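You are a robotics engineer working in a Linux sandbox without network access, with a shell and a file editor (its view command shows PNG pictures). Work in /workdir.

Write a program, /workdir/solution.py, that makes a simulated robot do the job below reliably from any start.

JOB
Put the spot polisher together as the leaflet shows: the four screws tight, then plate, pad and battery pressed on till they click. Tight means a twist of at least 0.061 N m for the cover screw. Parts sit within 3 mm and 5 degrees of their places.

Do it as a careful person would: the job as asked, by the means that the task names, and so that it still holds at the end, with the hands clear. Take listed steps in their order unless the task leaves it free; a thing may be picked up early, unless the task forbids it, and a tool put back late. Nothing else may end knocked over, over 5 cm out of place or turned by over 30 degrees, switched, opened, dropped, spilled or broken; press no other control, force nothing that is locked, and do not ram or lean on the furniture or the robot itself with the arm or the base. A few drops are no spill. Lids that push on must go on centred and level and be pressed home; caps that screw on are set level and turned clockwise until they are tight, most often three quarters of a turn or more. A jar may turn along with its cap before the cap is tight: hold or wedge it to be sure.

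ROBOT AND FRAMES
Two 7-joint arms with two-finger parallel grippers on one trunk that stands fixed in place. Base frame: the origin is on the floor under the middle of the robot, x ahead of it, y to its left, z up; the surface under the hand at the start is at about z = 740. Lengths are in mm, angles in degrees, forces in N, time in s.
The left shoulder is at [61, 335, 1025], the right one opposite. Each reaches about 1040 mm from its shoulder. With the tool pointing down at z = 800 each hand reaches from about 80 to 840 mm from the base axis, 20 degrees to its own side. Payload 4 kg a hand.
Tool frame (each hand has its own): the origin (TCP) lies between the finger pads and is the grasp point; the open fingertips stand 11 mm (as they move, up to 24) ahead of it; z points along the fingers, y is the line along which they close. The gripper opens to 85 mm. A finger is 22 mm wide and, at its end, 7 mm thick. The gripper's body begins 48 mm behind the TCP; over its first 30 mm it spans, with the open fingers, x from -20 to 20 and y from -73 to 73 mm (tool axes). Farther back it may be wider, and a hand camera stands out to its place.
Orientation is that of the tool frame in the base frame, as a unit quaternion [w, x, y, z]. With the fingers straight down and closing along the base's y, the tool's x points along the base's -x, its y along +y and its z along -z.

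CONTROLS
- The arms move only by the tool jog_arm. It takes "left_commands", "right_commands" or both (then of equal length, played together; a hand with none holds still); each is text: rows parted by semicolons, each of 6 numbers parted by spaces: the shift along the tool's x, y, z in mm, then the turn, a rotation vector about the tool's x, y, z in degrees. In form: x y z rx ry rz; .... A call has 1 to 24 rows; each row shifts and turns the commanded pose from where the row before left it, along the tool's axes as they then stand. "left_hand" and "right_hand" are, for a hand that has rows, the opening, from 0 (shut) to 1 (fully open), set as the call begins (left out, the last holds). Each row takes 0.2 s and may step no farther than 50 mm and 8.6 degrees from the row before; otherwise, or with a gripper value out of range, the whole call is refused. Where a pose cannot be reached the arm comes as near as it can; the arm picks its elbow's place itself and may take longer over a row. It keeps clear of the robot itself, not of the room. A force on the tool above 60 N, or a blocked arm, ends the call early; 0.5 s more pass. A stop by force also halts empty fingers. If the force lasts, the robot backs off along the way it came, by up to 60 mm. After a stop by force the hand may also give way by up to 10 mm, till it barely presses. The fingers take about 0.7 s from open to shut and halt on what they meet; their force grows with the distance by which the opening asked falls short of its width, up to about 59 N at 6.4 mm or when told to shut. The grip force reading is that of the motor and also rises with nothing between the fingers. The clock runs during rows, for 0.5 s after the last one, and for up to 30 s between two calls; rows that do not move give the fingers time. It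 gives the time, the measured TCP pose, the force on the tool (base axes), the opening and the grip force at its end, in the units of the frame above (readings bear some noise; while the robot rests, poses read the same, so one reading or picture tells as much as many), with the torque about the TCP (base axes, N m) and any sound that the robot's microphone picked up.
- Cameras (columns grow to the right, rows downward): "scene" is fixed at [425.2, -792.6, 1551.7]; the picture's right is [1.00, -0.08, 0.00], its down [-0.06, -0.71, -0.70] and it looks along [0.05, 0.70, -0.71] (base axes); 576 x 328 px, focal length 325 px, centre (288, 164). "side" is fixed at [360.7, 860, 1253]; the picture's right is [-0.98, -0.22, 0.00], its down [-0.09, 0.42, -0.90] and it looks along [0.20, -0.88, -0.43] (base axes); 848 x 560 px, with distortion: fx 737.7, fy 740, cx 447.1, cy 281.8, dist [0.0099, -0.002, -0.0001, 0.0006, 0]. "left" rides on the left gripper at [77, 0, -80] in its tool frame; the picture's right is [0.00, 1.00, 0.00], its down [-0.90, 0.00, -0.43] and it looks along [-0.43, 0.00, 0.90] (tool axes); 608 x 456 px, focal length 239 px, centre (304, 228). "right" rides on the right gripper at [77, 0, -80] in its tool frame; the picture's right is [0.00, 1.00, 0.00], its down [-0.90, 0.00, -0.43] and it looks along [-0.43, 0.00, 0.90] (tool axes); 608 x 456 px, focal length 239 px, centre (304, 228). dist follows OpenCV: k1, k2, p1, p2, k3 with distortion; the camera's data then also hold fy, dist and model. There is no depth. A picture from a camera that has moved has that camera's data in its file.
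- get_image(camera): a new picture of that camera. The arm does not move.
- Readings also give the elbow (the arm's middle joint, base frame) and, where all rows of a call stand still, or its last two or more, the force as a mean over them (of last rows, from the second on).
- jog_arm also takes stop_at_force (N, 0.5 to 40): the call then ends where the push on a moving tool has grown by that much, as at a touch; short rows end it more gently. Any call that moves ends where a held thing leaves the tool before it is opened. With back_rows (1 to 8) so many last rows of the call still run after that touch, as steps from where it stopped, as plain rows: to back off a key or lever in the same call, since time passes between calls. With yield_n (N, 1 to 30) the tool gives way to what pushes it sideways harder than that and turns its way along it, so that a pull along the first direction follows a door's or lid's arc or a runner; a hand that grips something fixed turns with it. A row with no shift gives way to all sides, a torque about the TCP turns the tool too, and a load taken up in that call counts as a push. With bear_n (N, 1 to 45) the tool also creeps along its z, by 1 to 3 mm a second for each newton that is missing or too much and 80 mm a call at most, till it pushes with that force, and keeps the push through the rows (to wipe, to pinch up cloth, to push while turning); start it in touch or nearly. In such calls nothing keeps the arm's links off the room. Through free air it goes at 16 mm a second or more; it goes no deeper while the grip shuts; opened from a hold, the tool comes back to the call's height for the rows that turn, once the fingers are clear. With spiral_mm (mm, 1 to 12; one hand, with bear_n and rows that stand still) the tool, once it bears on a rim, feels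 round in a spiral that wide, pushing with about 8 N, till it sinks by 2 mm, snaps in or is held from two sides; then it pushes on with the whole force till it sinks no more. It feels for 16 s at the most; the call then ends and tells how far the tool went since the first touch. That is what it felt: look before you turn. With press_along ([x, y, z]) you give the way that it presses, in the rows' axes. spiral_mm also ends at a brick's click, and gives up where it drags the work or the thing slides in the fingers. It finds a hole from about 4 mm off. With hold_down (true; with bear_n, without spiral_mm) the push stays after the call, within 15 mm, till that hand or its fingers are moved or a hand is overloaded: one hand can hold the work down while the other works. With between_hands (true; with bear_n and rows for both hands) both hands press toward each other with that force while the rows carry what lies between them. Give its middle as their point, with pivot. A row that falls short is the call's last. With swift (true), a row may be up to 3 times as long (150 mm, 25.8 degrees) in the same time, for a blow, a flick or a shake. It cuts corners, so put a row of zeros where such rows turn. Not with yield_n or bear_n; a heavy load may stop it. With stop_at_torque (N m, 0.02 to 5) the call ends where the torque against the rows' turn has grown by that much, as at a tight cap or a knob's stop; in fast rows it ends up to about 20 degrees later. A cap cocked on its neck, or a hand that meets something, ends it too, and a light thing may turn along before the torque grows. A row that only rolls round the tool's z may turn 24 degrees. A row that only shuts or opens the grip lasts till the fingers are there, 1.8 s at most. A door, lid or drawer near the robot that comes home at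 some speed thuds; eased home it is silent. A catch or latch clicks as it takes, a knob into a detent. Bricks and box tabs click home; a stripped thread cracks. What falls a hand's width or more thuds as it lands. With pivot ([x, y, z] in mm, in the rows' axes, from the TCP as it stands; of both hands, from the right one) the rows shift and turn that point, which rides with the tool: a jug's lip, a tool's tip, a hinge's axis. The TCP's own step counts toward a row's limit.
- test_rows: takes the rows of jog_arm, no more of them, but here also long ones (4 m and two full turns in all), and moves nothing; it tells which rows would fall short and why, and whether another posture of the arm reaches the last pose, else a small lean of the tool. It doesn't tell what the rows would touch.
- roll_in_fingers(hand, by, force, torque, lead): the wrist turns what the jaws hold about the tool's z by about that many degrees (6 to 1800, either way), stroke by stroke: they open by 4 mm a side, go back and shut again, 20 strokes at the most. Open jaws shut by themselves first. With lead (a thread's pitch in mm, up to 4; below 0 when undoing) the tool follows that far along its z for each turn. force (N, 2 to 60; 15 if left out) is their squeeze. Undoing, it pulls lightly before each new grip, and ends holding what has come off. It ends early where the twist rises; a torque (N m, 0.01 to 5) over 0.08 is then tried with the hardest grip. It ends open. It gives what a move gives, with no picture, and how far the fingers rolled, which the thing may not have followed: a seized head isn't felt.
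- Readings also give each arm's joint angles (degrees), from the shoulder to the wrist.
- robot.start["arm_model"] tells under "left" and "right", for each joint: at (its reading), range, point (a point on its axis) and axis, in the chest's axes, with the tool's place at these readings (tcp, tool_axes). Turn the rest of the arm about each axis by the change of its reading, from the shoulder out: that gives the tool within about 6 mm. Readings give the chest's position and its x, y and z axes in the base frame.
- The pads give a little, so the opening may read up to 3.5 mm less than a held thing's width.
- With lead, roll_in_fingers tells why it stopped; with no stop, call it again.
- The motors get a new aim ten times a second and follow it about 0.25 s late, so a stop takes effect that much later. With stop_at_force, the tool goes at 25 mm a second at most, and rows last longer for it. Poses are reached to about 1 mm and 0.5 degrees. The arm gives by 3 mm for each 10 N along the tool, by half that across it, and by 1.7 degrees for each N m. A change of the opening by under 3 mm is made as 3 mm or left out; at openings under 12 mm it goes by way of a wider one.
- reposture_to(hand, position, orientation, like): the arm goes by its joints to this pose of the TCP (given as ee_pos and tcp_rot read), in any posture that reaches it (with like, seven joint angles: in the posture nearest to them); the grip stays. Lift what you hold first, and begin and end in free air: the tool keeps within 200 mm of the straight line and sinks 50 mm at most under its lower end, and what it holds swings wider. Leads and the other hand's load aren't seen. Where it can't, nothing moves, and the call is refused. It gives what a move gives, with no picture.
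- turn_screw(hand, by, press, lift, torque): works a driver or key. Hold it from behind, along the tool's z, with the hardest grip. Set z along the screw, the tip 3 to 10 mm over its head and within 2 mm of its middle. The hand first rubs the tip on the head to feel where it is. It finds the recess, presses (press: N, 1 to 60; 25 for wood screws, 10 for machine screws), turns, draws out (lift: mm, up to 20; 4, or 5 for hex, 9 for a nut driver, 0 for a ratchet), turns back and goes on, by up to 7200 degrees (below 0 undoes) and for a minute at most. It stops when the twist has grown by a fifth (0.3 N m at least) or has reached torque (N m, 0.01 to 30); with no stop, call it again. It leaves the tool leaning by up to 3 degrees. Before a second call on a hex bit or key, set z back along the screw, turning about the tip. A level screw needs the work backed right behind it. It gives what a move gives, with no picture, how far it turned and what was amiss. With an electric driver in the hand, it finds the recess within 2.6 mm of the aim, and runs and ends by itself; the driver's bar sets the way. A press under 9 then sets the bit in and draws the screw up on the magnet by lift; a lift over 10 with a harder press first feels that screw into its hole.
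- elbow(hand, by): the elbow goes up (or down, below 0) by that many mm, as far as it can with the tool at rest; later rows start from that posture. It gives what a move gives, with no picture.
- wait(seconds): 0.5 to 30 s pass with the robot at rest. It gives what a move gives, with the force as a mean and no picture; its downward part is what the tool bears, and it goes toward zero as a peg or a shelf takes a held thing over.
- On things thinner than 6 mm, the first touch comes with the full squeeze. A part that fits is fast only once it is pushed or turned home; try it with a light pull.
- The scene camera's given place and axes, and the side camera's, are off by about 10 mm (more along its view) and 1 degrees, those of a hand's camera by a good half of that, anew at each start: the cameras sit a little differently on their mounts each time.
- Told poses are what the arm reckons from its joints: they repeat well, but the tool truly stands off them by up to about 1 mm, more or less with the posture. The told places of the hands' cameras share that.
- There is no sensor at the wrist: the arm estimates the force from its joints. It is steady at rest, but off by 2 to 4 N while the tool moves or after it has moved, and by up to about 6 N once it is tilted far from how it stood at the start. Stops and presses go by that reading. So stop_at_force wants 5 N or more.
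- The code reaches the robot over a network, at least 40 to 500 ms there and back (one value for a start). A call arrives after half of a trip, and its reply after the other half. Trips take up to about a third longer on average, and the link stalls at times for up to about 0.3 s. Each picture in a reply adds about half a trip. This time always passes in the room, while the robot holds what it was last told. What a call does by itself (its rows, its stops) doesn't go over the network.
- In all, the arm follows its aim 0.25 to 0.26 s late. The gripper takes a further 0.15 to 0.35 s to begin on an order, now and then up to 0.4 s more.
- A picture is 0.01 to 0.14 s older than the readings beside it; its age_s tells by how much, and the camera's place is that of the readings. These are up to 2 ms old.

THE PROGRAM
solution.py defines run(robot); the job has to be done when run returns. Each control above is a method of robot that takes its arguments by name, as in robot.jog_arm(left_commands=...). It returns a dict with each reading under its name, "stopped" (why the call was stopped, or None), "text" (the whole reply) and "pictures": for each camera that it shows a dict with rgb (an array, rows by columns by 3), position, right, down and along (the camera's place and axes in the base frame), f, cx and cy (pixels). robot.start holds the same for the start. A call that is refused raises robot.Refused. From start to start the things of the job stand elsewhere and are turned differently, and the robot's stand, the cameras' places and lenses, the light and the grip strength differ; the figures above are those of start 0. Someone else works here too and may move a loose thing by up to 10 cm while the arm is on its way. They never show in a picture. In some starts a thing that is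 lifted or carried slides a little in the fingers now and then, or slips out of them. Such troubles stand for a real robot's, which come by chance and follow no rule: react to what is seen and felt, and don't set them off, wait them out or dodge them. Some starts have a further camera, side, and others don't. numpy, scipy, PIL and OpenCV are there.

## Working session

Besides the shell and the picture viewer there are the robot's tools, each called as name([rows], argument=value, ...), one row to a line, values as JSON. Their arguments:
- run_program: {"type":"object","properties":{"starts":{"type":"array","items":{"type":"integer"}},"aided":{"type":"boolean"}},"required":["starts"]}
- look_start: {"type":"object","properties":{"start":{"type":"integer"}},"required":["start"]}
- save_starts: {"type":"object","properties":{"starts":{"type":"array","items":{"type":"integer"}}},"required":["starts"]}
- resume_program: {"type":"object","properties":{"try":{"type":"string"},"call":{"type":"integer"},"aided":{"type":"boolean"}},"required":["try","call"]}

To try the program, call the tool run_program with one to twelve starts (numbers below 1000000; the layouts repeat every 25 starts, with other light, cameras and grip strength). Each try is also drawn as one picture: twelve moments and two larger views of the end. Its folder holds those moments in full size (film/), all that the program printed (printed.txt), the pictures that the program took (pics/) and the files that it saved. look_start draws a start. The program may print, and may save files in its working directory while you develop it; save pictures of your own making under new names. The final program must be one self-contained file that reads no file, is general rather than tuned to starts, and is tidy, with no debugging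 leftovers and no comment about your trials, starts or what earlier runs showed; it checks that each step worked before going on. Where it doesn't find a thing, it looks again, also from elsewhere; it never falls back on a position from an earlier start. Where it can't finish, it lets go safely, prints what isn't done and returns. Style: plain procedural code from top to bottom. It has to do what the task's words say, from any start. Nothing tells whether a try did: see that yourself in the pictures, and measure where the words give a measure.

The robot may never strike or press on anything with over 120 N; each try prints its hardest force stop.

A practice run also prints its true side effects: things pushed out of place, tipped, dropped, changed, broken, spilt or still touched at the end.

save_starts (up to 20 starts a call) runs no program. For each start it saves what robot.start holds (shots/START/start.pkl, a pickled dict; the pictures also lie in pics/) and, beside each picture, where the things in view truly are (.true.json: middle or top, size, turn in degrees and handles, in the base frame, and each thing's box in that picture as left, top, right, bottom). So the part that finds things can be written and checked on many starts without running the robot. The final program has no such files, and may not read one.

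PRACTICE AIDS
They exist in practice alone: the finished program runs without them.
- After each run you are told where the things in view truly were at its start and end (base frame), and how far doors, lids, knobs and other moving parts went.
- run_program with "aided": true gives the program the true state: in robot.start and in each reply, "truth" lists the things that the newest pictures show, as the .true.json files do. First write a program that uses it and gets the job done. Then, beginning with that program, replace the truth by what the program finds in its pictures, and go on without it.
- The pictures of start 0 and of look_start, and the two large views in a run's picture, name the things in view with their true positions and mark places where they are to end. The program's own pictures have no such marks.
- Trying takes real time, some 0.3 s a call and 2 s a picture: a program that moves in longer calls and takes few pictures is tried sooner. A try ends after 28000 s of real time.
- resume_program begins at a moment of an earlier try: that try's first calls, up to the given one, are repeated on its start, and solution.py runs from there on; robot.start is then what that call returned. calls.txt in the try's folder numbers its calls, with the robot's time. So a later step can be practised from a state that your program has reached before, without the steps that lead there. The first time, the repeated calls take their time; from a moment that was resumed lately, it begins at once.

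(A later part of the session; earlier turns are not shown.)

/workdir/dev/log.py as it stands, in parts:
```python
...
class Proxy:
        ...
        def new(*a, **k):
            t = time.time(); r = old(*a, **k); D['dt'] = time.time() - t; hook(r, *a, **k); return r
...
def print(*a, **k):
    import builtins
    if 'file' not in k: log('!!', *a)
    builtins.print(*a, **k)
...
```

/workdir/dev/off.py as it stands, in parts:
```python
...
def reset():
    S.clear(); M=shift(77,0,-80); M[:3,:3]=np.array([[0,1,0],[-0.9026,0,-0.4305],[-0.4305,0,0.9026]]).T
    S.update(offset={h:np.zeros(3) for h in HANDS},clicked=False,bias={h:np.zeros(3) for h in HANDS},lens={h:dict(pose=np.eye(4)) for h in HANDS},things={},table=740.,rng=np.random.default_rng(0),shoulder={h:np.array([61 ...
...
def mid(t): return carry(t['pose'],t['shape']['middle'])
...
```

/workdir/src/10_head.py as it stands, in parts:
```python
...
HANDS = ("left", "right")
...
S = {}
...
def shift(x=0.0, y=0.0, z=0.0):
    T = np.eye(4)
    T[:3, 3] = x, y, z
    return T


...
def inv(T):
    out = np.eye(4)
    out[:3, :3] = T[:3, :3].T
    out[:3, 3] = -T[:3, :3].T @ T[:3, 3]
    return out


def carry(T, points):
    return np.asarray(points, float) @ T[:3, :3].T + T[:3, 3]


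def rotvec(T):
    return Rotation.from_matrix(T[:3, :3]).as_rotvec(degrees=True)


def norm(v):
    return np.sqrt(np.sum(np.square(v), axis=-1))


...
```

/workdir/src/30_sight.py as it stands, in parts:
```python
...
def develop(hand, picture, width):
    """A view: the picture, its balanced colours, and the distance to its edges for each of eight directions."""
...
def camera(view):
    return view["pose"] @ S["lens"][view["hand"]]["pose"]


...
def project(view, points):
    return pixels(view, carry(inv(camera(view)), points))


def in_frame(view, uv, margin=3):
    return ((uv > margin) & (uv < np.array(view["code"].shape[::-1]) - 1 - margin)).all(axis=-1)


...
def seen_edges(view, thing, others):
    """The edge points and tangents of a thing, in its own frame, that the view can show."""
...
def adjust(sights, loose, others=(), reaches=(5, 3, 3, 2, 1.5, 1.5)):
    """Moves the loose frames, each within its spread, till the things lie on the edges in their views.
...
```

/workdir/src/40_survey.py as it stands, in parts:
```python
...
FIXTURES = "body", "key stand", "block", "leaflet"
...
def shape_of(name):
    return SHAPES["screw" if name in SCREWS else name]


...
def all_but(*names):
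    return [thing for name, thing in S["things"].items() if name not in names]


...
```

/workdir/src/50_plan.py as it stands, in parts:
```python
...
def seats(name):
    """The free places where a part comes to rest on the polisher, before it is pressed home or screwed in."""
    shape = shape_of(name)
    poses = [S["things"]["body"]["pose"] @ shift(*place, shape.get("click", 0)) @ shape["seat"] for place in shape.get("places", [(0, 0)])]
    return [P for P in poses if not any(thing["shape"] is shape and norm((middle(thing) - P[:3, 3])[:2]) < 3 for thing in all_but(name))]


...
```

run_program(starts=[0,6,15,20], aided=true)

```text
start 0: the program ran to its end; ended at 921 s after 463 calls; force stops 0; side effects: none; picture: runs/016_start0/film.png
truly, at the start (base frame, mm): small red bearing middle [677.0, 361.0, 746.0], turned 56.0 degrees; spindle gear middle [771.0, -422.0, 780.0], turned 119.0 degrees; gear cover middle [452.0, 208.0, 751.0], turned -75.0 degrees; large blue bearing middle [682.0, -32.0, 747.0], turned -23.0 degrees; spindle spacer middle [615.0, 224.0, 744.0], turned -126.0 degrees; brass counterweight middle [399.0, -50.0, 746.0], turned 177.0 degrees; head shroud middle [711.0, 80.0, 761.0], turned -39.0 degrees; cover screw middle [670.0, -163.0, 743.0], turned 38.0 degrees; cover screw middle [664.0, -353.0, 743.0], turned 148.0 degrees; cover screw middle [429.0, -454.0, 743.0], turned -5.0 degrees; cover screw middle [492.0, -171.0, 743.0], turned -153.0 degrees; backing plate middle [770.0, -176.0, 755.0], turned 65.0 degrees; spot pad middle [768.0, -44.0, 751.0], turned 78.0 degrees; slim battery pack middle [495.0, -310.0, 769.0], turned 105.0 degrees; tee hex key middle [605.0, -395.0, 797.0], turned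 -90.0 degrees
truly, at the end (base frame, mm): small red bearing middle [580.0, 40.0, 788.0], turned 52.0 degrees; spindle gear middle [581.0, 40.0, 825.0], turned 101.0 degrees; gear cover middle [452.0, 208.0, 751.0], turned -75.0 degrees; large blue bearing middle [682.0, -32.0, 747.0], turned -23.0 degrees; spindle spacer middle [615.0, 224.0, 744.0], turned -126.0 degrees; brass counterweight middle [399.0, -50.0, 746.0], turned 177.0 degrees; head shroud middle [711.0, 80.0, 761.0], turned -39.0 degrees; cover screw middle [670.0, -163.0, 743.0], turned 38.0 degrees; cover screw middle [664.0, -353.0, 743.0], turned 148.0 degrees; cover screw middle [429.0, -454.0, 743.0], turned -5.0 degrees; cover screw middle [492.0, -171.0, 743.0], turned -153.0 degrees; backing plate middle [770.0, -176.0, 755.0], turned 65.0 degrees; spot pad middle [768.0, -44.0, 751.0], turned 78.0 degrees; slim battery pack middle [495.0, -310.0, 769.0], turned 105.0 degrees; tee hex key middle [605.0, -395.0, 797.0], turned -90.0 degrees
the left arm was stopped: stopped in row 5 (left hand): the arm was blocked (hand on something outside); the commanded pose is now the measured one; trying again
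Stopped: the spindle is nowhere to be seen. Not done: mount spindle, mount cover, mount screw 1.

start 6: the program ran to its end; ended at 1206 s after 574 calls; force stops 0; side effects: none; picture: runs/016_start6/film.png
truly, at the start (base frame, mm): small red bearing middle [470.0, 331.0, 746.0], turned -142.0 degrees; spindle gear middle [799.0, -333.0, 780.0], turned -105.0 degrees; gear cover middle [807.0, 315.0, 751.0], turned 34.0 degrees; large blue bearing middle [523.0, 102.0, 747.0], turned -84.0 degrees; spindle spacer middle [819.0, 8.0, 744.0], turned -173.0 degrees; brass counterweight middle [504.0, 179.0, 746.0], turned -48.0 degrees; head shroud middle [372.0, 178.0, 761.0], turned 112.0 degrees; cover screw middle [531.0, -307.0, 743.0], turned -107.0 degrees; cover screw middle [499.0, -304.0, 743.0], turned 103.0 degrees; cover screw middle [477.0, -391.0, 743.0], turned 164.0 degrees; cover screw middle [778.0, 24.0, 743.0], turned 8.0 degrees; backing plate middle [466.0, -2.0, 755.0], turned 86.0 degrees; spot pad middle [718.0, 207.0, 751.0], turned -138.0 degrees; slim battery pack middle [822.0, -75.0, 769.0], turned -4.0 degrees; tee hex key middle [655.0, -295.0, 797.0], turned -90.0 degrees
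truly, at the end (base frame, mm): small red bearing middle [631.0, 140.0, 788.0], turned -19.0 degrees; spindle gear middle [631.0, 140.0, 825.0], turned -111.0 degrees; gear cover middle [807.0, 315.0, 751.0], turned 34.0 degrees; large blue bearing middle [523.0, 102.0, 747.0], turned -84.0 degrees; spindle spacer middle [819.0, 8.0, 744.0], turned -173.0 degrees; brass counterweight middle [504.0, 179.0, 746.0], turned -48.0 degrees; head shroud middle [372.0, 178.0, 761.0], turned 112.0 degrees; cover screw middle [531.0, -307.0, 743.0], turned -107.0 degrees; cover screw middle [499.0, -304.0, 743.0], turned 103.0 degrees; cover screw middle [477.0, -391.0, 743.0], turned 164.0 degrees; cover screw middle [778.0, 24.0, 743.0], turned 8.0 degrees; backing plate middle [466.0, -2.0, 755.0], turned 86.0 degrees; spot pad middle [718.0, 207.0, 751.0], turned -138.0 degrees; slim battery pack middle [822.0, -75.0, 769.0], turned -4.0 degrees; tee hex key middle [655.0, -295.0, 797.0], turned -90.0 degrees
the red bearing does not sit in the fingers as it should; trying again
the spindle does not go onto its seat; trying again
the spindle is no longer where it was; trying again
Stopped: the spindle is nowhere to be seen. Not done: mount spindle, mount cover, mount screw 1.

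start 15: the program ran to its end; ended at 837 s after 426 calls; force stops 0; side effects: none; picture: runs/016_start15/film.png
truly, at the start (base frame, mm): small red bearing middle [465.0, 121.0, 746.0], turned -177.0 degrees; spindle gear middle [492.0, -100.0, 780.0], turned -178.0 degrees; gear cover middle [578.0, 374.0, 751.0], turned -110.0 degrees; large blue bearing middle [868.0, 387.0, 747.0], turned 65.0 degrees; spindle spacer middle [760.0, 141.0, 744.0], turned 111.0 degrees; brass counterweight middle [736.0, 3.0, 746.0], turned -78.0 degrees; head shroud middle [793.0, 346.0, 761.0], turned -78.0 degrees; cover screw middle [704.0, 82.0, 743.0], turned 146.0 degrees; cover screw middle [845.0, -169.0, 743.0], turned -67.0 degrees; cover screw middle [769.0, -364.0, 743.0], turned -26.0 degrees; cover screw middle [523.0, -185.0, 743.0], turned -87.0 degrees; backing plate middle [719.0, 253.0, 755.0], turned -148.0 degrees; spot pad middle [487.0, 35.0, 751.0], turned 100.0 degrees; slim battery pack middle [483.0, -257.0, 769.0], turned 128.0 degrees; tee hex key middle [655.0, -295.0, 797.0], turned -90.0 degrees
truly, at the end (base frame, mm): small red bearing middle [630.0, 140.0, 788.0], turned 162.0 degrees; spindle gear middle [630.0, 139.0, 825.0], turned 121.0 degrees; gear cover middle [578.0, 374.0, 751.0], turned -110.0 degrees; large blue bearing middle [868.0, 387.0, 747.0], turned 65.0 degrees; spindle spacer middle [760.0, 141.0, 744.0], turned 111.0 degrees; brass counterweight middle [736.0, 3.0, 746.0], turned -78.0 degrees; head shroud middle [793.0, 346.0, 761.0], turned -78.0 degrees; cover screw middle [704.0, 82.0, 743.0], turned 146.0 degrees; cover screw middle [845.0, -169.0, 743.0], turned -67.0 degrees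; cover screw middle [769.0, -364.0, 743.0], turned -26.0 degrees; cover screw middle [523.0, -185.0, 743.0], turned -87.0 degrees; backing plate middle [719.0, 253.0, 755.0], turned -148.0 degrees; spot pad middle [487.0, 35.0, 751.0], turned 100.0 degrees; slim battery pack middle [483.0, -257.0, 769.0], turned 128.0 degrees; tee hex key middle [655.0, -295.0, 797.0], turned -90.0 degrees
the left arm was stopped: stopped in row 7 (left hand): the arm was blocked (hand on something outside); the commanded pose is now the measured one; trying again
Stopped: the spindle is nowhere to be seen. Not done: mount spindle, mount cover, mount screw 1.

start 20: the program ran to its end; ended at 784 s after 408 calls; force stops 0; side effects: none; picture: runs/016_start20/film.png
truly, at the start (base frame, mm): small red bearing middle [615.0, 278.0, 746.0], turned -152.0 degrees; spindle gear middle [445.0, 2.0, 780.0], turned -113.0 degrees; gear cover middle [382.0, 410.0, 751.0], turned 159.0 degrees; large blue bearing middle [575.0, 448.0, 747.0], turned 109.0 degrees; spindle spacer middle [652.0, 410.0, 744.0], turned -28.0 degrees; brass counterweight middle [697.0, 152.0, 746.0], turned -4.0 degrees; head shroud middle [843.0, 449.0, 761.0], turned -125.0 degrees; cover screw middle [685.0, 7.0, 743.0], turned -50.0 degrees; cover screw middle [515.0, -138.0, 743.0], turned -82.0 degrees; cover screw middle [732.0, 58.0, 743.0], turned -69.0 degrees; cover screw middle [495.0, -385.0, 743.0], turned -172.0 degrees; backing plate middle [798.0, 40.0, 755.0], turned 19.0 degrees; spot pad middle [467.0, 191.0, 751.0], turned -81.0 degrees; slim battery pack middle [786.0, -88.0, 769.0], turned 174.0 degrees; tee hex key middle [605.0, -245.0, 797.0], turned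 -90.0 degrees
truly, at the end (base frame, mm): small red bearing middle [579.0, 190.0, 788.0], turned 89.0 degrees; spindle gear middle [579.0, 190.0, 825.0], turned -157.0 degrees; gear cover middle [580.0, 190.0, 814.0], turned 180.0 degrees; large blue bearing middle [575.0, 448.0, 747.0], turned 109.0 degrees; spindle spacer middle [652.0, 410.0, 744.0], turned -28.0 degrees; brass counterweight middle [697.0, 152.0, 746.0], turned -4.0 degrees; head shroud middle [843.0, 449.0, 761.0], turned -125.0 degrees; cover screw middle [685.0, 7.0, 743.0], turned -50.0 degrees; cover screw middle [515.0, -138.0, 743.0], turned -82.0 degrees; cover screw middle [732.0, 58.0, 743.0], turned -69.0 degrees; cover screw middle [495.0, -385.0, 743.0], turned -172.0 degrees; backing plate middle [798.0, 40.0, 755.0], turned 19.0 degrees; spot pad middle [467.0, 191.0, 751.0], turned -81.0 degrees; slim battery pack middle [786.0, -88.0, 769.0], turned 174.0 degrees; tee hex key middle [605.0, -245.0, 797.0], turned -90.0 degrees
the red bearing does not sit in the fingers as it should; trying again
the spindle does not sit in the fingers as it should; trying again
Stopped: the cover is nowhere to be seen. Not done: mount cover, mount screw 1.
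```

```bash
cd /workdir; for s in 0 6 15 20; do echo "--- $s"; cut -c1-230 runs/016_start$s/log.txt | head -34; done; ls runs/016_start0/pics | head -12; cat runs/016_start0/calls.txt | sed -n 1,6p
```

```text
--- 0
   0    0    1 == look_over table
  28   53  174 stock table 740.4 H [579.9  39.9 740.4] missing [] 0.91 0.87 0.81 0.89 0.83 0.85 0.86 0.75 0.85 0.86 0.70 0.66 0.66 0.55 53s
  28   53  174 == mount red bearing
  37  100  232   seen red bearing 3 views merit 0.85 [678.2 360.1 746. ] tilt 0.0 hd -33 yaw 15.8 | err [ 1.2 -0.9 -0. ] true tilt 0 yaw 56.0 2s
  37  100  238   plan left w19 pitch0 lean0 x0.0 d0.4 o39/25 c5.0 [579.9  39.9 785.9] 6s
  43  119  264   took merit 0.49 w 18.8 g 58.9 short [ 0. -0.  0.] offset [0. 0. 0.]
  45  122  271   hold [0.31, 0.39] slid [-0.4 -0.   0.1] [-0.   0.2  0. ] w 18.8 g 58.4 offset [-0.2  0.4  0.6] [578.9  39.7 812.6] tilt 0.2 hd 152 yaw 30.0 | err [ 0.9 -0.3  0.6] true tilt 0 yaw 70.0
  46  125  275   lower from 21 high -0.4 [0.5 0.4] F [0.3, -0.4, 1.6] 
  57  141  302   seen red bearing 3 views merit 0.48 [580.5  39.9 787.8] tilt 4.2 hd 154 yaw 144.2 | err [ 0.5 -0.1 -0.2] true tilt 0 yaw 59.0 3s
  57  141  302   SEATED red bearing
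  57  141  302 == mount spindle
  66  162  332   seen spindle 3 views merit 0.77 [ 770.7 -421.9  779.8] tilt 0.0 hd -76 yaw 126.2 | err [-0.3  0.1 -0.2] true tilt 0 yaw 119.0 1s
  66  162  333   plan right w10 pitch-10 lean10 x1.0 d8.6 o30/22 c2.0 [579.9  39.9 785.4] 1s
  72  177  356   took merit 0.68 w 10.1 g 58.9 short [0. 0. 0.] offset [ 0.1 -1.2  0.1]
  74  182  368   hold [0.27, 0.28] slid [-0.3  0.2 -0.4] [-0.1  0.2  0.6] w 10.1 g 59.1 offset [ 0.5 -0.8 -0.3] [582.3  40.9 843.1] tilt 0.3 hd -120 yaw 119.4 | err [ 0.3 -0.1  1.1] true tilt 0 yaw 113.0
  75  184  373   lower from 18 high 0.8 [0.3 0.2] F [-0.5, -0.3, 3.3] 
  85  203  406   seen spindle 3 views None 3s
 110  249  489 stock table 740.4 H [579.9  39.9 740.4] missing [] 0.43 5s
 113  262  508   seen spindle 1 views merit 0.59 [957.2 592.8 778.9] tilt 161.2 hd 176 yaw 54.3 | err [377.2 551.8 -46.1] true tilt 0 yaw 114.0 1s
 116  267  516   seen spindle 1 views merit 0.67 [1001.   606.8  775.5] tilt 138.9 hd 170 yaw -125.0 | err [421.  565.8 -49.5] true tilt 0 yaw 114.0 1s
 119  272  524   seen spindle 1 views merit 0.67 [1022.4  588.5  776.5] tilt 148.8 hd 169 yaw -57.8 | err [442.4 547.5 -48.5] true tilt 0 yaw 114.0 1s
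 128  291  555 stock table 740.4 H [579.9  39.9 740.4] missing [] 0.52 2s
 135  303  575   seen spindle 3 views None 3s
 143  317  595 stock table 740.4 H [579.9  39.9 740.4] missing ['spindle']  2s
 150  330  615 stock table 740.4 H [579.9  39.9 740.4] missing [] 0.84 2s
 159  344  639   seen spindle 3 views merit 0.69 [654.7  11.  762.8] tilt 105.9 hd -114 yaw 152.7 | err [ 74.7 -30.  -62.2] true tilt 0 yaw 114.0 3s
 167  364  679       STOP stopped in row 5 (left hand): the arm was blocked (hand on something outside); the commanded pose is now the measured one
 167  364  679 !! the left arm was stopped: stopped in row 5 (left hand): the arm was blocked (hand on something outside); the commanded pose is now the measured one; trying again
 176  375  705   seen spindle 3 views merit 0.59 [833.9 -37.4 769.1] tilt 108.5 hd 67 yaw 146.0 | err [254.9 -77.4 -55.9] true tilt 0 yaw 103.0 3s
 182  392  730   seen spindle 2 views merit 0.55 [691.5 -41.9 789.7] tilt 31.5 hd -46 yaw -131.5 | err [112.5 -81.9 -35.3] true tilt 0 yaw 103.0 2s
 191  407  756   seen spindle 3 views merit 0.56 [664.   54.8 788.4] tilt 104.9 hd -99 yaw 136.3 | err [ 85.   14.8 -36.6] true tilt 0 yaw 103.0 3s
 217  455  827 stock table 740.4 H [579.9  39.9 740.4] missing [] 0.41 5s
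 226  475  853   seen spindle 3 views merit 0.60 [253.9 633.8 765.3] tilt 68.6 hd 45 yaw -64.6 | err [-325.1  593.8  -59.7] true tilt 0 yaw 103.0 3s
 235  490  877   seen spindle 3 views merit 0.46 [232.7 518.4 762.1] tilt 107.4 hd 104 yaw -76.5 | err [-346.3  478.4  -62.9] true tilt 0 yaw 103.0 3s
--- 6
   0    0    0 == look_over table
  28   53  168 stock table 740.0 H [629.  139.4 740. ] missing [] 0.90 0.87 0.84 0.89 0.87 0.78 0.88 0.67 0.82 0.86 0.72 0.68 0.67 0.65 42s
  28   53  168 == mount red bearing
  37  102  228   seen red bearing 3 views merit 0.88 [470.  330.2 745.5] tilt 0.0 hd -13 yaw -6.3 | err [ 0.  -0.8 -0.5] true tilt 0 yaw -142.0 2s
  37  102  235   plan left w19 pitch0 lean0 x0.0 d0.4 o39/25 c5.0 [629.  139.4 785.5] 7s
  43  124  264   took merit 0.75 w 18.9 g 55.7 short [0. 0. 0.] offset [0. 0. 0.]
  46  130  276   hold [0.19, 0.31] slid [-1.7  0.   1.7] [ -0.  -13.4  -0. ] w 18.9 g 55.4 offset [-0.6 -0.6  0.6] [629.3 138.1 811.6] tilt 13.4 hd 135 yaw 150.3 | err [ 0.3 -1.9 -1.4] true tilt 0 yaw 15.0
  46  130  276 !! the red bearing does not sit in the fingers as it should; trying again
  49  141  294   lower from 12 high -0.5 [ 0.  -0.9] F [0.1, -0.4, 1.2] 
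  60  158  320   seen red bearing 3 views merit 0.84 [ 471.1 -141.   745.7] tilt 0.0 hd -28 yaw -118.9 | err [-0.9 -1.  -0.3] true tilt 0 yaw 151.0 2s
  60  158  329   plan left w19 pitch0 lean0 x0.0 d0.4 o39/25 c5.0 [629.  139.4 785.5] 9s
  66  183  362   took merit 0.57 w 18.4 g 56.3 short [0. 0. 0.] offset [-0.6 -0.7  0.5]
  69  190  378   hold [0.22, 0.29] slid [-0.2 -0.1 -0. ] [-0.   0.8  0. ] w 18.4 g 55.9 offset [-0.7 -0.4 -1.1] [628.6 139.9 811.3] tilt 0.8 hd -62 yaw 59.8 | err [-1.4 -1.1 -1.7] true tilt 1 yaw -29.0
  70  193  384   lower from 21 high -0.0 [ 0.4 -0.3] F [1.1, -0.9, 0.0] 
  81  210  417   seen red bearing 3 views merit 0.65 [675.9  87.4 754.1] tilt 80.0 hd -68 yaw -153.9 | err [ 45.9 -52.6 -33.9] true tilt 0 yaw -21.0 3s
  88  222  440   seen red bearing 3 views merit 0.51 [629.5 142.3 794.2] tilt 80.1 hd -69 yaw -147.5 | err [-0.5  2.3  6.2] true tilt 0 yaw -21.0 3s
  97  238  468   seen red bearing 3 views merit 0.50 [629.2 139.  787.4] tilt 0.6 hd -36 yaw -164.7 | err [-0.8 -1.  -0.6] true tilt 0 yaw -21.0 3s
  97  238  468   SEATED red bearing
  97  238  468 == mount spindle
 106  255  492   seen spindle 3 views merit 0.83 [ 796.7 -333.8  779.5] tilt 0.0 hd -13 yaw -39.8 | err [-2.3 -0.8 -0.5] true tilt 0 yaw -105.0 2s
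 106  255  493   plan right w10 pitch10 lean10 x-1.0 d8.6 o30/22 c1.8 [629.  139.4 785. ] 1s
 112  269  513   took merit 0.65 w 10.0 g 55.3 short [ 0.  0. -0.] offset [ 0.9 -1.1  1.2]
 114  273  522   hold [0.3, 0.46] slid [ 2.7 -0.1 -3.8] [ 0.  -2.1  0.1] w 10.0 g 56.2 offset [ 1.8 -0.3  0.4] [626.6 140.5 844.5] tilt 2.1 hd 29 yaw -0.2 | err [-0.4 -0.5  3.5] true tilt 0 yaw -65.0
 115  276  527   lower from 18 high 4.3 [4.6 0.7] F [-3.9, 0.6, 5.8] 
 116  293  568       spiral: ['the right tool went since the first touch: [-0.2, 2.0, -0.1]']
 119  296  577   hold [0.34, 0.34] slid [-0.4 -0.  -0.2] [-0.  -0.4 -0. ] w 10.0 g 55.6 offset [ 1.7 -0.4  0.1] [625.  138.3 842.5] tilt 0.3 hd 64 yaw 0.3 | err [-1.  -0.7  3.5] true tilt 1 yaw -66.0
 120  298  581   lower from 18 high 3.6 [4.6 1.5] F [-1.7, -0.1, 4.4] 
 121  316  618       spiral: ['the right tool went since the first touch: [-3.5, -1.4, 0.1]']
 124  319  627   hold [0.43, 0.43] slid [0.5 0.  0.3] [ 0.1 -1.   0.2] w 10.0 g 56.0 offset [ 1.9 -0.6  0.3] [625.8 138.3 842. ] tilt 1.0 hd 24 yaw -0.4 | err [-0.2  0.3  3. ] true tilt 1 yaw -67.0
 125  321  632   lower from 18 high 3.8 [4.6 1.1] F [-2.5, 1.7, 3.4] 
 126  330  658       STOP stopped in row 3 (right hand): it sank and bears again, or is held from two sides; the commanded pose is now the measured one
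 126  330  658       spiral: ['the right tool went since the first touch: [-2.4, 1.2, -0.1]', 'stopped in row 3 (right hand): it sank and bears again, or is held from two sides; the commanded pose is now the measured one']
 127  331  661 !! the spindle does not go onto its seat; trying again
 129  336  673   lower from 12 high 2.6 [0.3 0.8] F [-3.8, 0.4, 4.0] 
--- 15
   0    0    0 == look_over table
  28   53  166 stock table 739.5 H [630.  140.3 739.5] missing [] 0.89 0.87 0.86 0.88 0.79 0.85 0.80 0.55 0.81 0.92 0.65 0.64 0.63 0.62 46s
  28   53  166 == mount red bearing
  36   97  221   seen red bearing 3 views merit 0.88 [465.6 120.7 745.1] tilt 0.0 hd 13 yaw 29.2 | err [ 0.6 -0.3 -0.9] true tilt 0 yaw -177.0 2s
  36   97  229   plan left w19 pitch0 lean0 x0.0 d0.4 o39/25 c5.0 [630.  140.3 785. ] 9s
  42  123  265   took merit 0.65 w 18.8 g 42.8 short [0. 0. 0.] offset [ 0.5 -0.  -0. ]
  44  126  271   hold [0.37, 0.24] slid [-0.3 -0.2  0. ] [-0.1  0.2  0. ] w 18.8 g 42.7 offset [0.3 0.1 0.5] [629.1 140.9 812. ] tilt 0.3 hd 154 yaw 0.1 | err [0.1 0.9 0. ] true tilt 0 yaw 155.0
  45  128  275   lower from 21 high 0.8 [-0.2  0.1] F [-0.8, 1.4, -1.3] 
  56  144  302   seen red bearing 3 views merit 0.46 [629.9 140.6 787.8] tilt 3.2 hd 178 yaw -129.7 | err [-0.1  0.6 -0.2] true tilt 0 yaw 165.0 3s
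  56  144  302   SEATED red bearing
  56  144  302 == mount spindle
  65  159  326   seen spindle 3 views merit 0.75 [ 491.4 -100.1  778.8] tilt 0.0 hd 40 yaw -142.7 | err [-0.6 -0.1 -1.2] true tilt 0 yaw -178.0 2s
  65  159  327   plan left w10 pitch0 lean0 x0.0 d8.5 o30/22 c1.3 [630.  140.3 784.5] 1s
  72  178  354   took merit 0.75 w 9.5 g 42.4 short [0. 0. 0.] offset [-0.2 -0.7  0.7]
  74  181  364   hold [0.28, 0.38] slid [-0.   0.1  0. ] [-0.1  0.1  0. ] w 9.5 g 42.9 offset [0.3 0.  0.6] [630.5 141.2 841.3] tilt 0.2 hd 130 yaw 150.1 | err [ 0.5  0.2 -0.7] true tilt 0 yaw 115.0
  75  184  369   lower from 18 high 0.2 [-0.2  0.2] F [-1.5, 2.1, 5.6] 
  84  199  396   seen spindle 3 views merit 0.57 [740.3 203.1 774.7] tilt 40.0 hd -170 yaw -58.2 | err [111.3  63.1 -50.3] true tilt 0 yaw 115.0 3s
  92  211  424   seen spindle 3 views merit 0.46 [869.6 316.1 781.3] tilt 144.2 hd -36 yaw -70.1 | err [240.6 177.1 -43.7] true tilt 0 yaw 118.0 3s
 101  225  449   seen spindle 3 views merit 0.48 [704.4 159.8 761.7] tilt 103.3 hd 110 yaw -169.1 | err [ 75.4  20.8 -63.3] true tilt 0 yaw 118.0 3s
 127  271  524 stock table 739.5 H [630.  140.3 739.5] missing ['spindle']  5s
 135  291  554 stock table 739.5 H [630.  140.3 739.5] missing [] 0.62 2s
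 144  307  581   seen spindle 3 views merit 0.84 [ 706.6 -618.2  775.5] tilt 145.9 hd 169 yaw 108.8 | err [  77.6 -757.2  -49.5] true tilt 0 yaw 118.0 3s
 152  321  601   seen spindle 3 views merit 0.60 [ 806.6 -618.5  761. ] tilt 105.6 hd 178 yaw -5.0 | err [ 177.6 -757.5  -64. ] true tilt 0 yaw 118.0 2s
 161  336  623   seen spindle 3 views merit 0.86 [ 638.6 -586.   776.8] tilt 157.1 hd -45 yaw -141.0 | err [   9.6 -725.   -48.2] true tilt 0 yaw 118.0 3s
 170  352  653 stock table 739.5 H [630.  140.3 739.5] missing ['spindle']  2s
 179  367  680 stock table 739.5 H [630.  140.3 739.5] missing [] 0.54 2s
 188  386  711   seen spindle 3 views None 3s
 196  400  733 stock table 739.5 H [630.  140.3 739.5] missing [] 0.56 2s
 198  405  740       STOP stopped in row 7 (left hand): the arm was blocked (hand on something outside); the commanded pose is now the measured one
 198  405  740 !! the left arm was stopped: stopped in row 7 (left hand): the arm was blocked (hand on something outside); the commanded pose is now the measured one; trying again
 201  408  748   seen spindle 1 views merit 0.57 [899.9  33.2 795.6] tilt 41.7 hd 95 yaw -89.3 | err [ 269.9 -107.8  -29.4] true tilt 0 yaw 119.0 1s
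 204  413  755   seen spindle 1 views merit 0.60 [869.2 168.6 779. ] tilt 0.0 hd -156 yaw -121.0 | err [239.2  27.6 -46. ] true tilt 0 yaw 119.0 1s
 213  426  776   seen spindle 3 views merit 0.60 [678.2 163.2 771.7] tilt 51.8 hd -170 yaw 80.7 | err [ 48.2  22.2 -53.3] true tilt 0 yaw 119.0 3s
 239  471  843 stock table 739.5 H [630.  140.3 739.5] missing ['spindle']  5s
--- 20
   0    0    0 == look_over table
  28   48  156 stock table 740.1 H [580.5 189.9 740.1] missing [] 0.90 0.83 0.82 0.87 0.84 0.81 0.81 0.82 0.84 0.88 0.72 0.71 0.72 0.65 52s
  28   48  156 == mount red bearing
  38   96  216   seen red bearing 3 views merit 0.91 [615.5 278.2 745.8] tilt 0.0 hd 30 yaw -118.5 | err [ 0.5  0.2 -0.2] true tilt 0 yaw -152.0 2s
  38   96  222   plan left w19 pitch0 lean0 x0.0 d0.4 o39/25 c5.0 [580.5 189.9 785.6] 6s
  44  115  252   took merit 0.61 w 18.5 g 58.8 short [-0.  0.  0.] offset [0.4 0.2 0.5]
  46  120  266   hold [0.19, 0.29] slid [-0.   0.1  0. ] [-0.  -1.1 -0. ] w 18.5 g 58.5 offset [ 0.4 -0.2 -0.5] [580.3 189.6 811.3] tilt 1.1 hd 150 yaw -0.1 | err [ 0.3 -0.4 -0.7] true tilt 0 yaw -33.0
  46  120  266 !! the red bearing does not sit in the fingers as it should; trying again
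  49  130  288   lower from 12 high -0.9 [-0.5  0.1] F [0.7, 0.0, -0.6] 
  60  150  316   seen red bearing 3 views merit 0.92 [ 438.8 -200.4  745.7] tilt 0.0 hd 175 yaw 106.6 | err [-0.2 -1.4 -0.3] true tilt 0 yaw 89.0 1s
  60  150  325   plan left w19 pitch0 lean0 x0.0 d0.4 o39/25 c5.0 [580.5 189.9 785.6] 9s
  66  176  360   took merit 0.74 w 18.5 g 58.8 short [-0. -0.  0.] offset [-0.8 -0.6 -1. ]
  68  180  371   hold [0.24, 0.32] slid [ 0.1 -0.  -0.2] [ 0.   0.1 -0. ] w 18.5 g 58.8 offset [0.  0.3 0.2] [582.7 190.5 814.3] tilt 0.1 hd 151 yaw 89.9 | err [0.7 0.5 1.3] true tilt 0 yaw 72.0
  69  182  375   lower from 21 high -0.2 [-0.2  0.1] F [-1.5, 0.1, -0.1] 
  80  196  402   seen red bearing 3 views merit 0.51 [580.7 190.6 787.6] tilt 3.4 hd 153 yaw -137.6 | err [ 0.7  0.6 -0.4] true tilt 0 yaw 78.0 3s
  80  196  402   SEATED red bearing
  80  196  402 == mount spindle
  89  212  431   seen spindle 3 views merit 0.75 [444.9   1.4 779.7] tilt 0.0 hd 112 yaw 177.7 | err [-0.1 -0.6 -0.3] true tilt 0 yaw -113.0 2s
  89  212  432   plan left w10 pitch0 lean0 x0.0 d8.5 o30/22 c1.2 [580.5 189.9 785.1] 1s
  95  225  453   took merit 0.78 w 9.9 g 58.3 short [0. 0. 0.] offset [-0.3  0.8  0.1]
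  98  233  472   hold [0.19, 0.3] slid [-0.2 -0.1  0. ] [0.  0.2 0. ] w 9.9 g 58.2 offset [ 0.3 -0.3 -0.3] [581.2 188.9 842.3] tilt 0.6 hd -40 yaw 29.9 | err [-0.8 -0.1 -0.7] true tilt 1 yaw 99.0
  98  233  472 !! the spindle does not sit in the fingers as it should; trying again
 101  242  486   lower from 12 high -0.8 [ 0.3 -0.1] F [-0.4, -0.5, -0.9] 
 112  257  511   seen spindle 3 views merit 0.76 [439.7  80.6 779.7] tilt 0.0 hd -126 yaw 104.9 | err [-0.3  0.6 -0.3] true tilt 0 yaw -82.0 1s
 112  257  511   plan left w10 pitch0 lean0 x0.0 d8.5 o30/22 c1.3 [580.5 189.9 785.1] 0s
 118  269  529   took merit 0.72 w 9.9 g 58.3 short [0. 0. 0.] offset [-0.3  0.2 -0.8]
 120  272  538   hold [0.31, 0.43] slid [2.  0.1 3.2] [-0.1 -5.8  0.1] w 9.9 g 58.8 offset [-0.2  0.3 -0. ] [579.7 190.6 839.3] tilt 5.8 hd -15 yaw 29.9 | err [-1.3  0.6 -2.7] true tilt 0 yaw -157.0
 121  274  542   lower from 18 high 6.2 [ 1.1 -0.8] F [-2.1, 1.2, 0.6] stopped in row 4 (left hand): the force on the too
 122  280  558       STOP stopped in row 3 (left hand): it sank and bears again, or is held from two sides; the commanded pose is now the measured one
 122  280  558       spiral: ['the left tool went since the first touch: [-5.3, 2.0, -8.2]', 'stopped in row 3 (left hand): it sank and bears again, or is held from two sides; the commanded pose is now the measured one']
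 132  294  582   seen spindle 3 views merit 0.46 [579.1 190.5 824.3] tilt 0.6 hd -65 yaw 29.8 | err [ 0.1  0.5 -0.7] true tilt 0 yaw -157.0 3s
 132  294  582   SEATED spindle
 132  294  582 == mount cover
 140  309  605   seen cover 3 views merit 0.86 [437.6 436.2 750.8] tilt 0.0 hd -13 yaw -21.4 | err [ 0.6  0.2 -0.2] true tilt 0 yaw 159.0 3s
000_left.json
000_left.png
000_right.json
000_right.png
000_scene.json
000_scene.png
000_side.json
000_side.png
007_left.json
007_left.png
009_left.json
009_left.png
1 5.7 s jog_arm
2 7.8 s jog_arm
3 13.4 s jog_arm
4 15.1 s jog_arm
5 15.3 s get_image
6 18.2 s jog_arm
```

```bash
cd /workdir; cat >> dev/off.py <<'E'
def load(run,n,state=True):
    d=pickle.load(open(f'/workdir/runs/{run}/v{n:04d}.pkl','rb'))
    if state:
        reset(); S.update({k:d[k] for k in ('table','held','offset','lens','aim','bias','reading','busy')}); S['things']={k:dict(shape=shape_of(k),pose=p) for k,p in d['things'].items()}
    f=f'/workdir/runs/{run}/pics/{n+PICOFF:03d}_{d["hand"]}'
    rgb=np.array(Image.open(f+'.png').convert('RGB')); P=d['pose']
    v=develop(d['hand'],dict(rgb=rgb,position=P[:3,3],right=P[:3,0],down=P[:3,1],along=P[:3,2],f=d['f'],cx=d['centre'][0]+.5,cy=d['centre'][1]+.5),d['width'])
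    v['pose']=P; v['tool']=v['gripper']['pose']=d['tool']; v['rgb']=rgb; v['truth']=d['truth']; v['n']=n; v['held']=d['held']; v['things']=d['things']
    return v
def numbers(run): return sorted(int(f[-8:-4]) for f in glob.glob(f'/workdir/runs/{run}/v[0-9]*.pkl'))
def before(run,n,k=3):
    N=[m for m in numbers(run) if m<=n][-k:]; return [load(run,m) for m in N]
def sheet(ims,cols,path='/workdir/tmp/a.png'):
    w=max(i.width for i in ims)+4; h=max(i.height for i in ims)+4; M=Image.new('RGB',(w*cols,h*((len(ims)+cols-1)//cols)))
    for k,i in enumerate(ims): M.paste(i,(k%cols*w,k//cols*h))
    M.save(path)
def crop(v,point,r=60,s=3,things=(),others=()):
    u=np.round(project(v,np.array(point,float))).astype(int); im=Image.fromarray(v['rgb']).crop((u[0]-r,u[1]-r,u[0]+r,u[1]+r)).resize((int(2*r*s),)*2,Image.BICUBIC); d=ImageDraw.Draw(im)
    for t in things:
        for a,b in (project(v,carry(t['pose'],seen_edges(v,t,[o for o in others if o is not t])[:,:3]))-u+r+.5)*s: d.point((a,b),fill=(255,0,0)); d.point((a+1,b),fill=(255,0,0))
    return im
PICOFF=2
E
python3 - <<'E'
import glob
print(sorted(glob.glob('/workdir/runs/016_start0/v*.pkl'))[:16]); print([f[-16:] for f in sorted(glob.glob('/workdir/runs/016_start0/pics/*.png'))[:20]])
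E
```

```text
['/workdir/runs/016_start0/v0005.pkl', '/workdir/runs/016_start0/v0007.pkl', '/workdir/runs/016_start0/v0009.pkl', '/workdir/runs/016_start0/v0011.pkl', '/workdir/runs/016_start0/v0013.pkl', '/workdir/runs/016_start0/v0015.pkl', '/workdir/runs/016_start0/v0018.pkl', '/workdir/runs/016_start0/v0020.pkl', '/workdir/runs/016_start0/v0022.pkl', '/workdir/runs/016_start0/v0024.pkl', '/workdir/runs/016_start0/v0026.pkl', '/workdir/runs/016_start0/v0028.pkl', '/workdir/runs/016_start0/v0031.pkl', '/workdir/runs/016_start0/v0034.pkl', '/workdir/runs/016_start0/v0037.pkl', '/workdir/runs/016_start0/v0040.pkl']
['ics/000_left.png', 'cs/000_right.png', 'cs/000_scene.png', 'ics/000_side.png', 'ics/007_left.png', 'ics/009_left.png', 'ics/012_left.png', 'ics/015_left.png', 'ics/017_left.png', 'ics/020_left.png', 'cs/024_right.png', 'cs/026_right.png', 'cs/029_right.png', 'cs/031_right.png', 'cs/034_right.png', 'cs/036_right.png', 'ics/040_left.png', 'ics/044_left.png', 'ics/048_left.png', 'ics/052_left.png']
```

```bash
cd /workdir; python3 - <<'E'
p='dev/off.py'; s=open(p).read()
s=s.replace('''    f=f'/workdir/runs/{run}/pics/{n+PICOFF:03d}_{d["hand"]}'
    rgb=np.array(Image.open(f+'.png').convert('RGB'))''','''    fs=sorted((f for f in glob.glob(f'/workdir/runs/{run}/pics/*.png') if '/000_' not in f),key=lambda f:int(os.path.basename(f).split('_')[0]))
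    f=fs[len(fs)-len(numbers(run))+numbers(run).index(n)]; assert d['hand'] in f[-10:]
    rgb=np.array(Image.open(f).convert('RGB'))''')
open(p,'w').write(s)
E
cat > tmp/w1.py <<'E'
exec(open('/workdir/dev/off.py').read())
ims=[]
for run,n,name in ('016_start0',85,'spindle'),('016_start6',81,'red bearing'),('016_start15',84,'spindle'):
    V=before(run,n); x=dict(shape=shape_of(name),pose=seats(name)[0])
    for v in V: ims.append(crop(v,mid(x),70,2.7,[x],all_but(name)))
sheet(ims,3)
E
python3 tmp/w1.py; grep -n "seen cover" runs/016_start20/log.txt | head -4 | cut -c1-200; sed -n 35,42p runs/016_start20/log.txt | cut -c1-250
```

```text
34: 140  309  605   seen cover 3 views merit 0.86 [437.6 436.2 750.8] tilt 0.0 hd -13 yaw -21.4 | err [ 0.6  0.2 -0.2] true tilt 0 yaw 159.0 3s
35: 149  324  626   seen cover 3 views merit 0.90 [437.4 436.2 750.8] tilt 0.0 hd -32 yaw -21.4 | err [ 0.4  0.2 -0.2] true tilt 0 yaw 159.0 2s
41: 194  402  773   seen cover 3 views merit 0.67 [ 356.  -568.7  775.5] tilt 93.6 hd -98 yaw 172.7 | err [-224.  -758.7  -38.5] true tilt 0 yaw 180.0 3s
42: 203  416  796   seen cover 3 views merit 0.88 [ 513.9 -558.5  785.3] tilt 91.1 hd 90 yaw 0.8 | err [ -66.1 -748.5  -28.7] true tilt 0 yaw 180.0 3s
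 149  324  626   seen cover 3 views merit 0.90 [437.4 436.2 750.8] tilt 0.0 hd -32 yaw -21.4 | err [ 0.4  0.2 -0.2] true tilt 0 yaw 159.0 2s
 149  324  627   plan left w31 pitch0 lean0 x0.0 d0.1 o51/43 c1.7 [580.5 189.9 803.1] 1s
 155  336  650   took merit 0.84 w 31.9 g 59.0 short [-0. -0.  0.] offset [0.2 0.4 0.4]
 157  339  661   hold [0.36, 0.38] slid [ 0.2 -0.   0.2] [-0.  -0.  -0.1] w 31.9 g 58.5 offset [0.1 0.1 0.3] [580.9 189.5 883. ] tilt 0.0 hd -3 yaw -0.0 | err [ 0.9  0.5 -0. ] true tilt 0 yaw 180.0
 158  343  674   lower from 70 high 0.3 [0.5 0. ] F [-1.4, 0.9, 5.3] 
 186  386  748 stock table 740.1 H [580.5 189.9 740.1] missing [] 0.44 5s
 194  402  773   seen cover 3 views merit 0.67 [ 356.  -568.7  775.5] tilt 93.6 hd -98 yaw 172.7 | err [-224.  -758.7  -38.5] true tilt 0 yaw 180.0 3s
 203  416  796   seen cover 3 views merit 0.88 [ 513.9 -558.5  785.3] tilt 91.1 hd 90 yaw 0.8 | err [ -66.1 -748.5  -28.7] true tilt 0 yaw 180.0 3s
```

View /workdir/tmp/a.png

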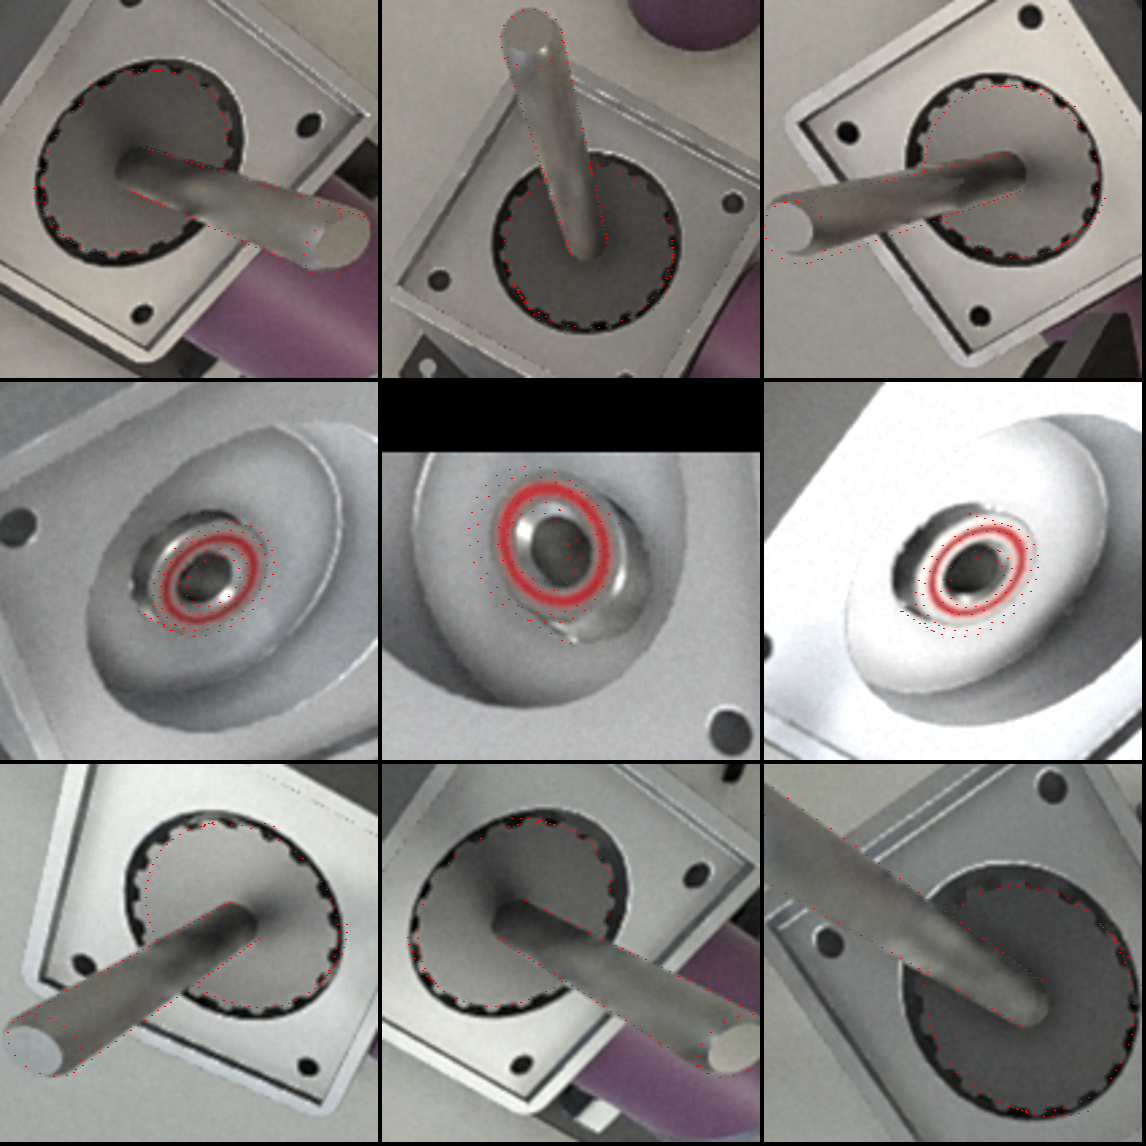

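```bash
cd /workdir; python3 - <<'E'
import json,glob
print({(k,)+tuple(sorted(json.load(open(f)).keys())) for k in ('left','right') for f in glob.glob(f'/workdir/shots/*/pics/000_{k}.json')})
print(sorted({round(json.load(open(f))['f'],1) for f in glob.glob('/workdir/shots/*/pics/000_left.json')}))
E
cat > tmp/w2.py <<'E'
import os; os.environ['OMP_NUM_THREADS']=os.environ['OPENBLAS_NUM_THREADS']='1'
exec(open('/workdir/dev/off.py').read())
from multiprocessing import Pool
def one(run):
    N=numbers(run); V=[]; o=run
    for n in N[:60]:
        v=load(run,n); off=S['offset'][v['hand']]
        v['pose']=shift(*-off)@v['pose']; v['tool']=v['gripper']['pose']=shift(*-off)@v['tool']
        if not v['held']: V.append(v)
    load(run,N[14]); fx=[S['things'][k] for k in FIXTURES[:3]]
    H=S['things']['body']['pose'][:3,3]
    V=[v for v in V if in_frame(v,project(v,H+[0,0,60]),20)]
    def per_view():
        out=[]
        for v in V:
            t=dict(v); adjust([(t,fx[0])],[(t,[2,2,2,0,0,0])],fx,(4,3,2,1.5,1.5)); out.append(t['pose'][:3,3]-v['pose'][:3,3])
        return np.array(out)
    close=np.array([norm(camera(v)[:3,3]-H-[0,0,60])<230 for v in V]); L=np.array([v['hand']=='left' for v in V])
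    a=per_view(); old={h:S['lens'][h]['pose'].copy() for h in HANDS}
    for k in range(2):
        adjust([(v,t) for v in V for t in fx],[(S['lens'][h],[3,3,3,1,1,1]) for h in HANDS]+[(t,[1,1,1,0,0,.3]) for t in fx]+[(v,[.2]*3+[.02]*3) for v in V][:0],fx,(4,3,2,1.5,1.5))
    b=per_view()
    for h,m in ('left',L),('right',~L):
        d=inv(old[h])@S['lens'][h]['pose']; o+='\n %s n=%d lens %s change %s %s | before mean %s sd %s after mean %s sd %s'%(h,(m&close).sum(),old[h][:3,3],d[:3,3],rotvec(d),a[m&close].mean(0),a[m&close].std(0),b[m&close].mean(0),b[m&close].std(0))
    return o+' H %s'%S['things']['body']['pose'][:3,3]
with Pool(2) as p:
    for o in p.imap(one,['016_start%d'%k for k in (0,6,15,20)]): print(o,flush=True)
E
time python3 tmp/w2.py 2>&1 | grep -v Warn | cut -c1-260
```

```text
{('right', 'age_s', 'along', 'cx', 'cy', 'down', 'f', 'position', 'right'), ('left', 'age_s', 'along', 'cx', 'cy', 'down', 'f', 'position', 'right')}
[239.1]
  d=inv(old[h])@S['lens'][h]['pose']; o+='\n %s n=%d lens %s change %s %s | before mean %s sd %s after mean %s sd %s'%(h,(m&close).sum(),old[h][:3,3],d[:3,3],rotvec(d),a[m&close].mean(0),a[m&close].std(0),b[m&close].mean(0),b[m&close].std(0))
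  ret = um.true_divide(
  ret = _var(a, axis=axis, dtype=dtype, out=out, ddof=ddof,
  arrmean = um.true_divide(arrmean, div, out=arrmean,
  ret = um.true_divide(
016_start0
 left n=8 lens [  0.38   0.6  -10.68] change [0.87 0.95 2.19] [ 0.12 -0.37 -0.  ] | before mean [-0.51  0.28  0.54] sd [0.25 0.31 0.3 ] after mean [ 0.07  0.15 -0.13] sd [0.84 0.62 0.51]
 right n=1 lens [-1.99  1.6   1.29] change [ 1.11 -1.45 -2.51] [-0.28 -0.27 -0.1 ] | before mean [ 0.51 -0.24  0.15] sd [0. 0. 0.] after mean [-0.13  0.3   0.08] sd [0. 0. 0.] H [580.1   40.4  740.55]
016_start6
 left n=16 lens [-0.06  6.   20.91] change [-0.33  2.26  1.47] [ 0.57 -0.04 -0.1 ] | before mean [-1.49  0.07  0.57] sd [0.64 0.56 0.76] after mean [ 0.2  -0.28 -0.17] sd [0.81 0.65 0.61]
 right n=0 lens [ -0.53  -0.24 -14.83] change [-2.25 -1.19 -3.23] [-0.21  0.3  -0.26] | before mean [nan nan nan] sd [nan nan nan] after mean [nan nan nan] sd [nan nan nan] H [629.67 139.54 739.85]
016_start15
 left n=8 lens [-3.98  0.37  4.74] change [0.57 1.89 1.08] [ 0.45 -0.05 -0.  ] | before mean [ 0.18 -0.07  0.21] sd [0.29 0.34 0.12] after mean [-0.41  0.22 -0.38] sd [0.52 0.45 0.46]
 right n=0 lens [ 0.09 -1.73 -2.4 ] change [0.23 0.6  2.55] [ 0.21 -0.22  0.16] | before mean [nan nan nan] sd [nan nan nan] after mean [nan nan nan] sd [nan nan nan] H [629.19 140.2  739.77]
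  d=inv(old[h])@S['lens'][h]['pose']; o+='\n %s n=%d lens %s change %s %s | before mean %s sd %s after mean %s sd %s'%(h,(m&close).sum(),old[h][:3,3],d[:3,3],rotvec(d),a[m&close].mean(0),a[m&close].std(0),b[m&close].mean(0),b[m&close].std(0))
  ret = um.true_divide(
  ret = _var(a, axis=axis, dtype=dtype, out=out, ddof=ddof,
  arrmean = um.true_divide(arrmean, div, out=arrmean,
  ret = um.true_divide(
016_start20
 left n=11 lens [-4.6  -0.74  8.01] change [-0.53  1.07 -2.93] [ 0.04  0.17 -0.11] | before mean [-0.03 -0.05  0.29] sd [0.67 0.64 0.57] after mean [0.02 0.17 0.04] sd [0.45 0.82 0.34]
 right n=0 lens [ -3.81  -2.74 -12.69] change [-2.41 -2.69 -4.84] [-0.45  0.32 -0.4 ] | before mean [nan nan nan] sd [nan nan nan] after mean [nan nan nan] sd [nan nan nan] H [580.28 189.76 740.99]
real	0m20.633s
user	0m36.478s
sys	0m2.329s
```

```bash
cd /workdir; cat > tmp/w3.py <<'E'
exec(open('/workdir/dev/off.py').read())
ims=[]
for run,n,name in ('016_start0',159,'spindle'),('016_start0',176,'spindle'),('016_start15',84,'spindle'),('016_start15',161,'spindle'),('016_start20',203,'cover'),('016_start6',81,'red bearing'):
    N=numbers(run); nxt=pickle.load(open(f'/workdir/runs/{run}/v{N[N.index(n)+1]:04d}.pkl','rb'))
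    V=before(run,n); x=dict(shape=shape_of(name),pose=nxt['things'][name])
    for v in V: ims.append(crop(v,mid(x),65,1.45,[x],all_but(name)))
sheet(ims,6)
E
python3 tmp/w3.py
```

```text
(no output)
```

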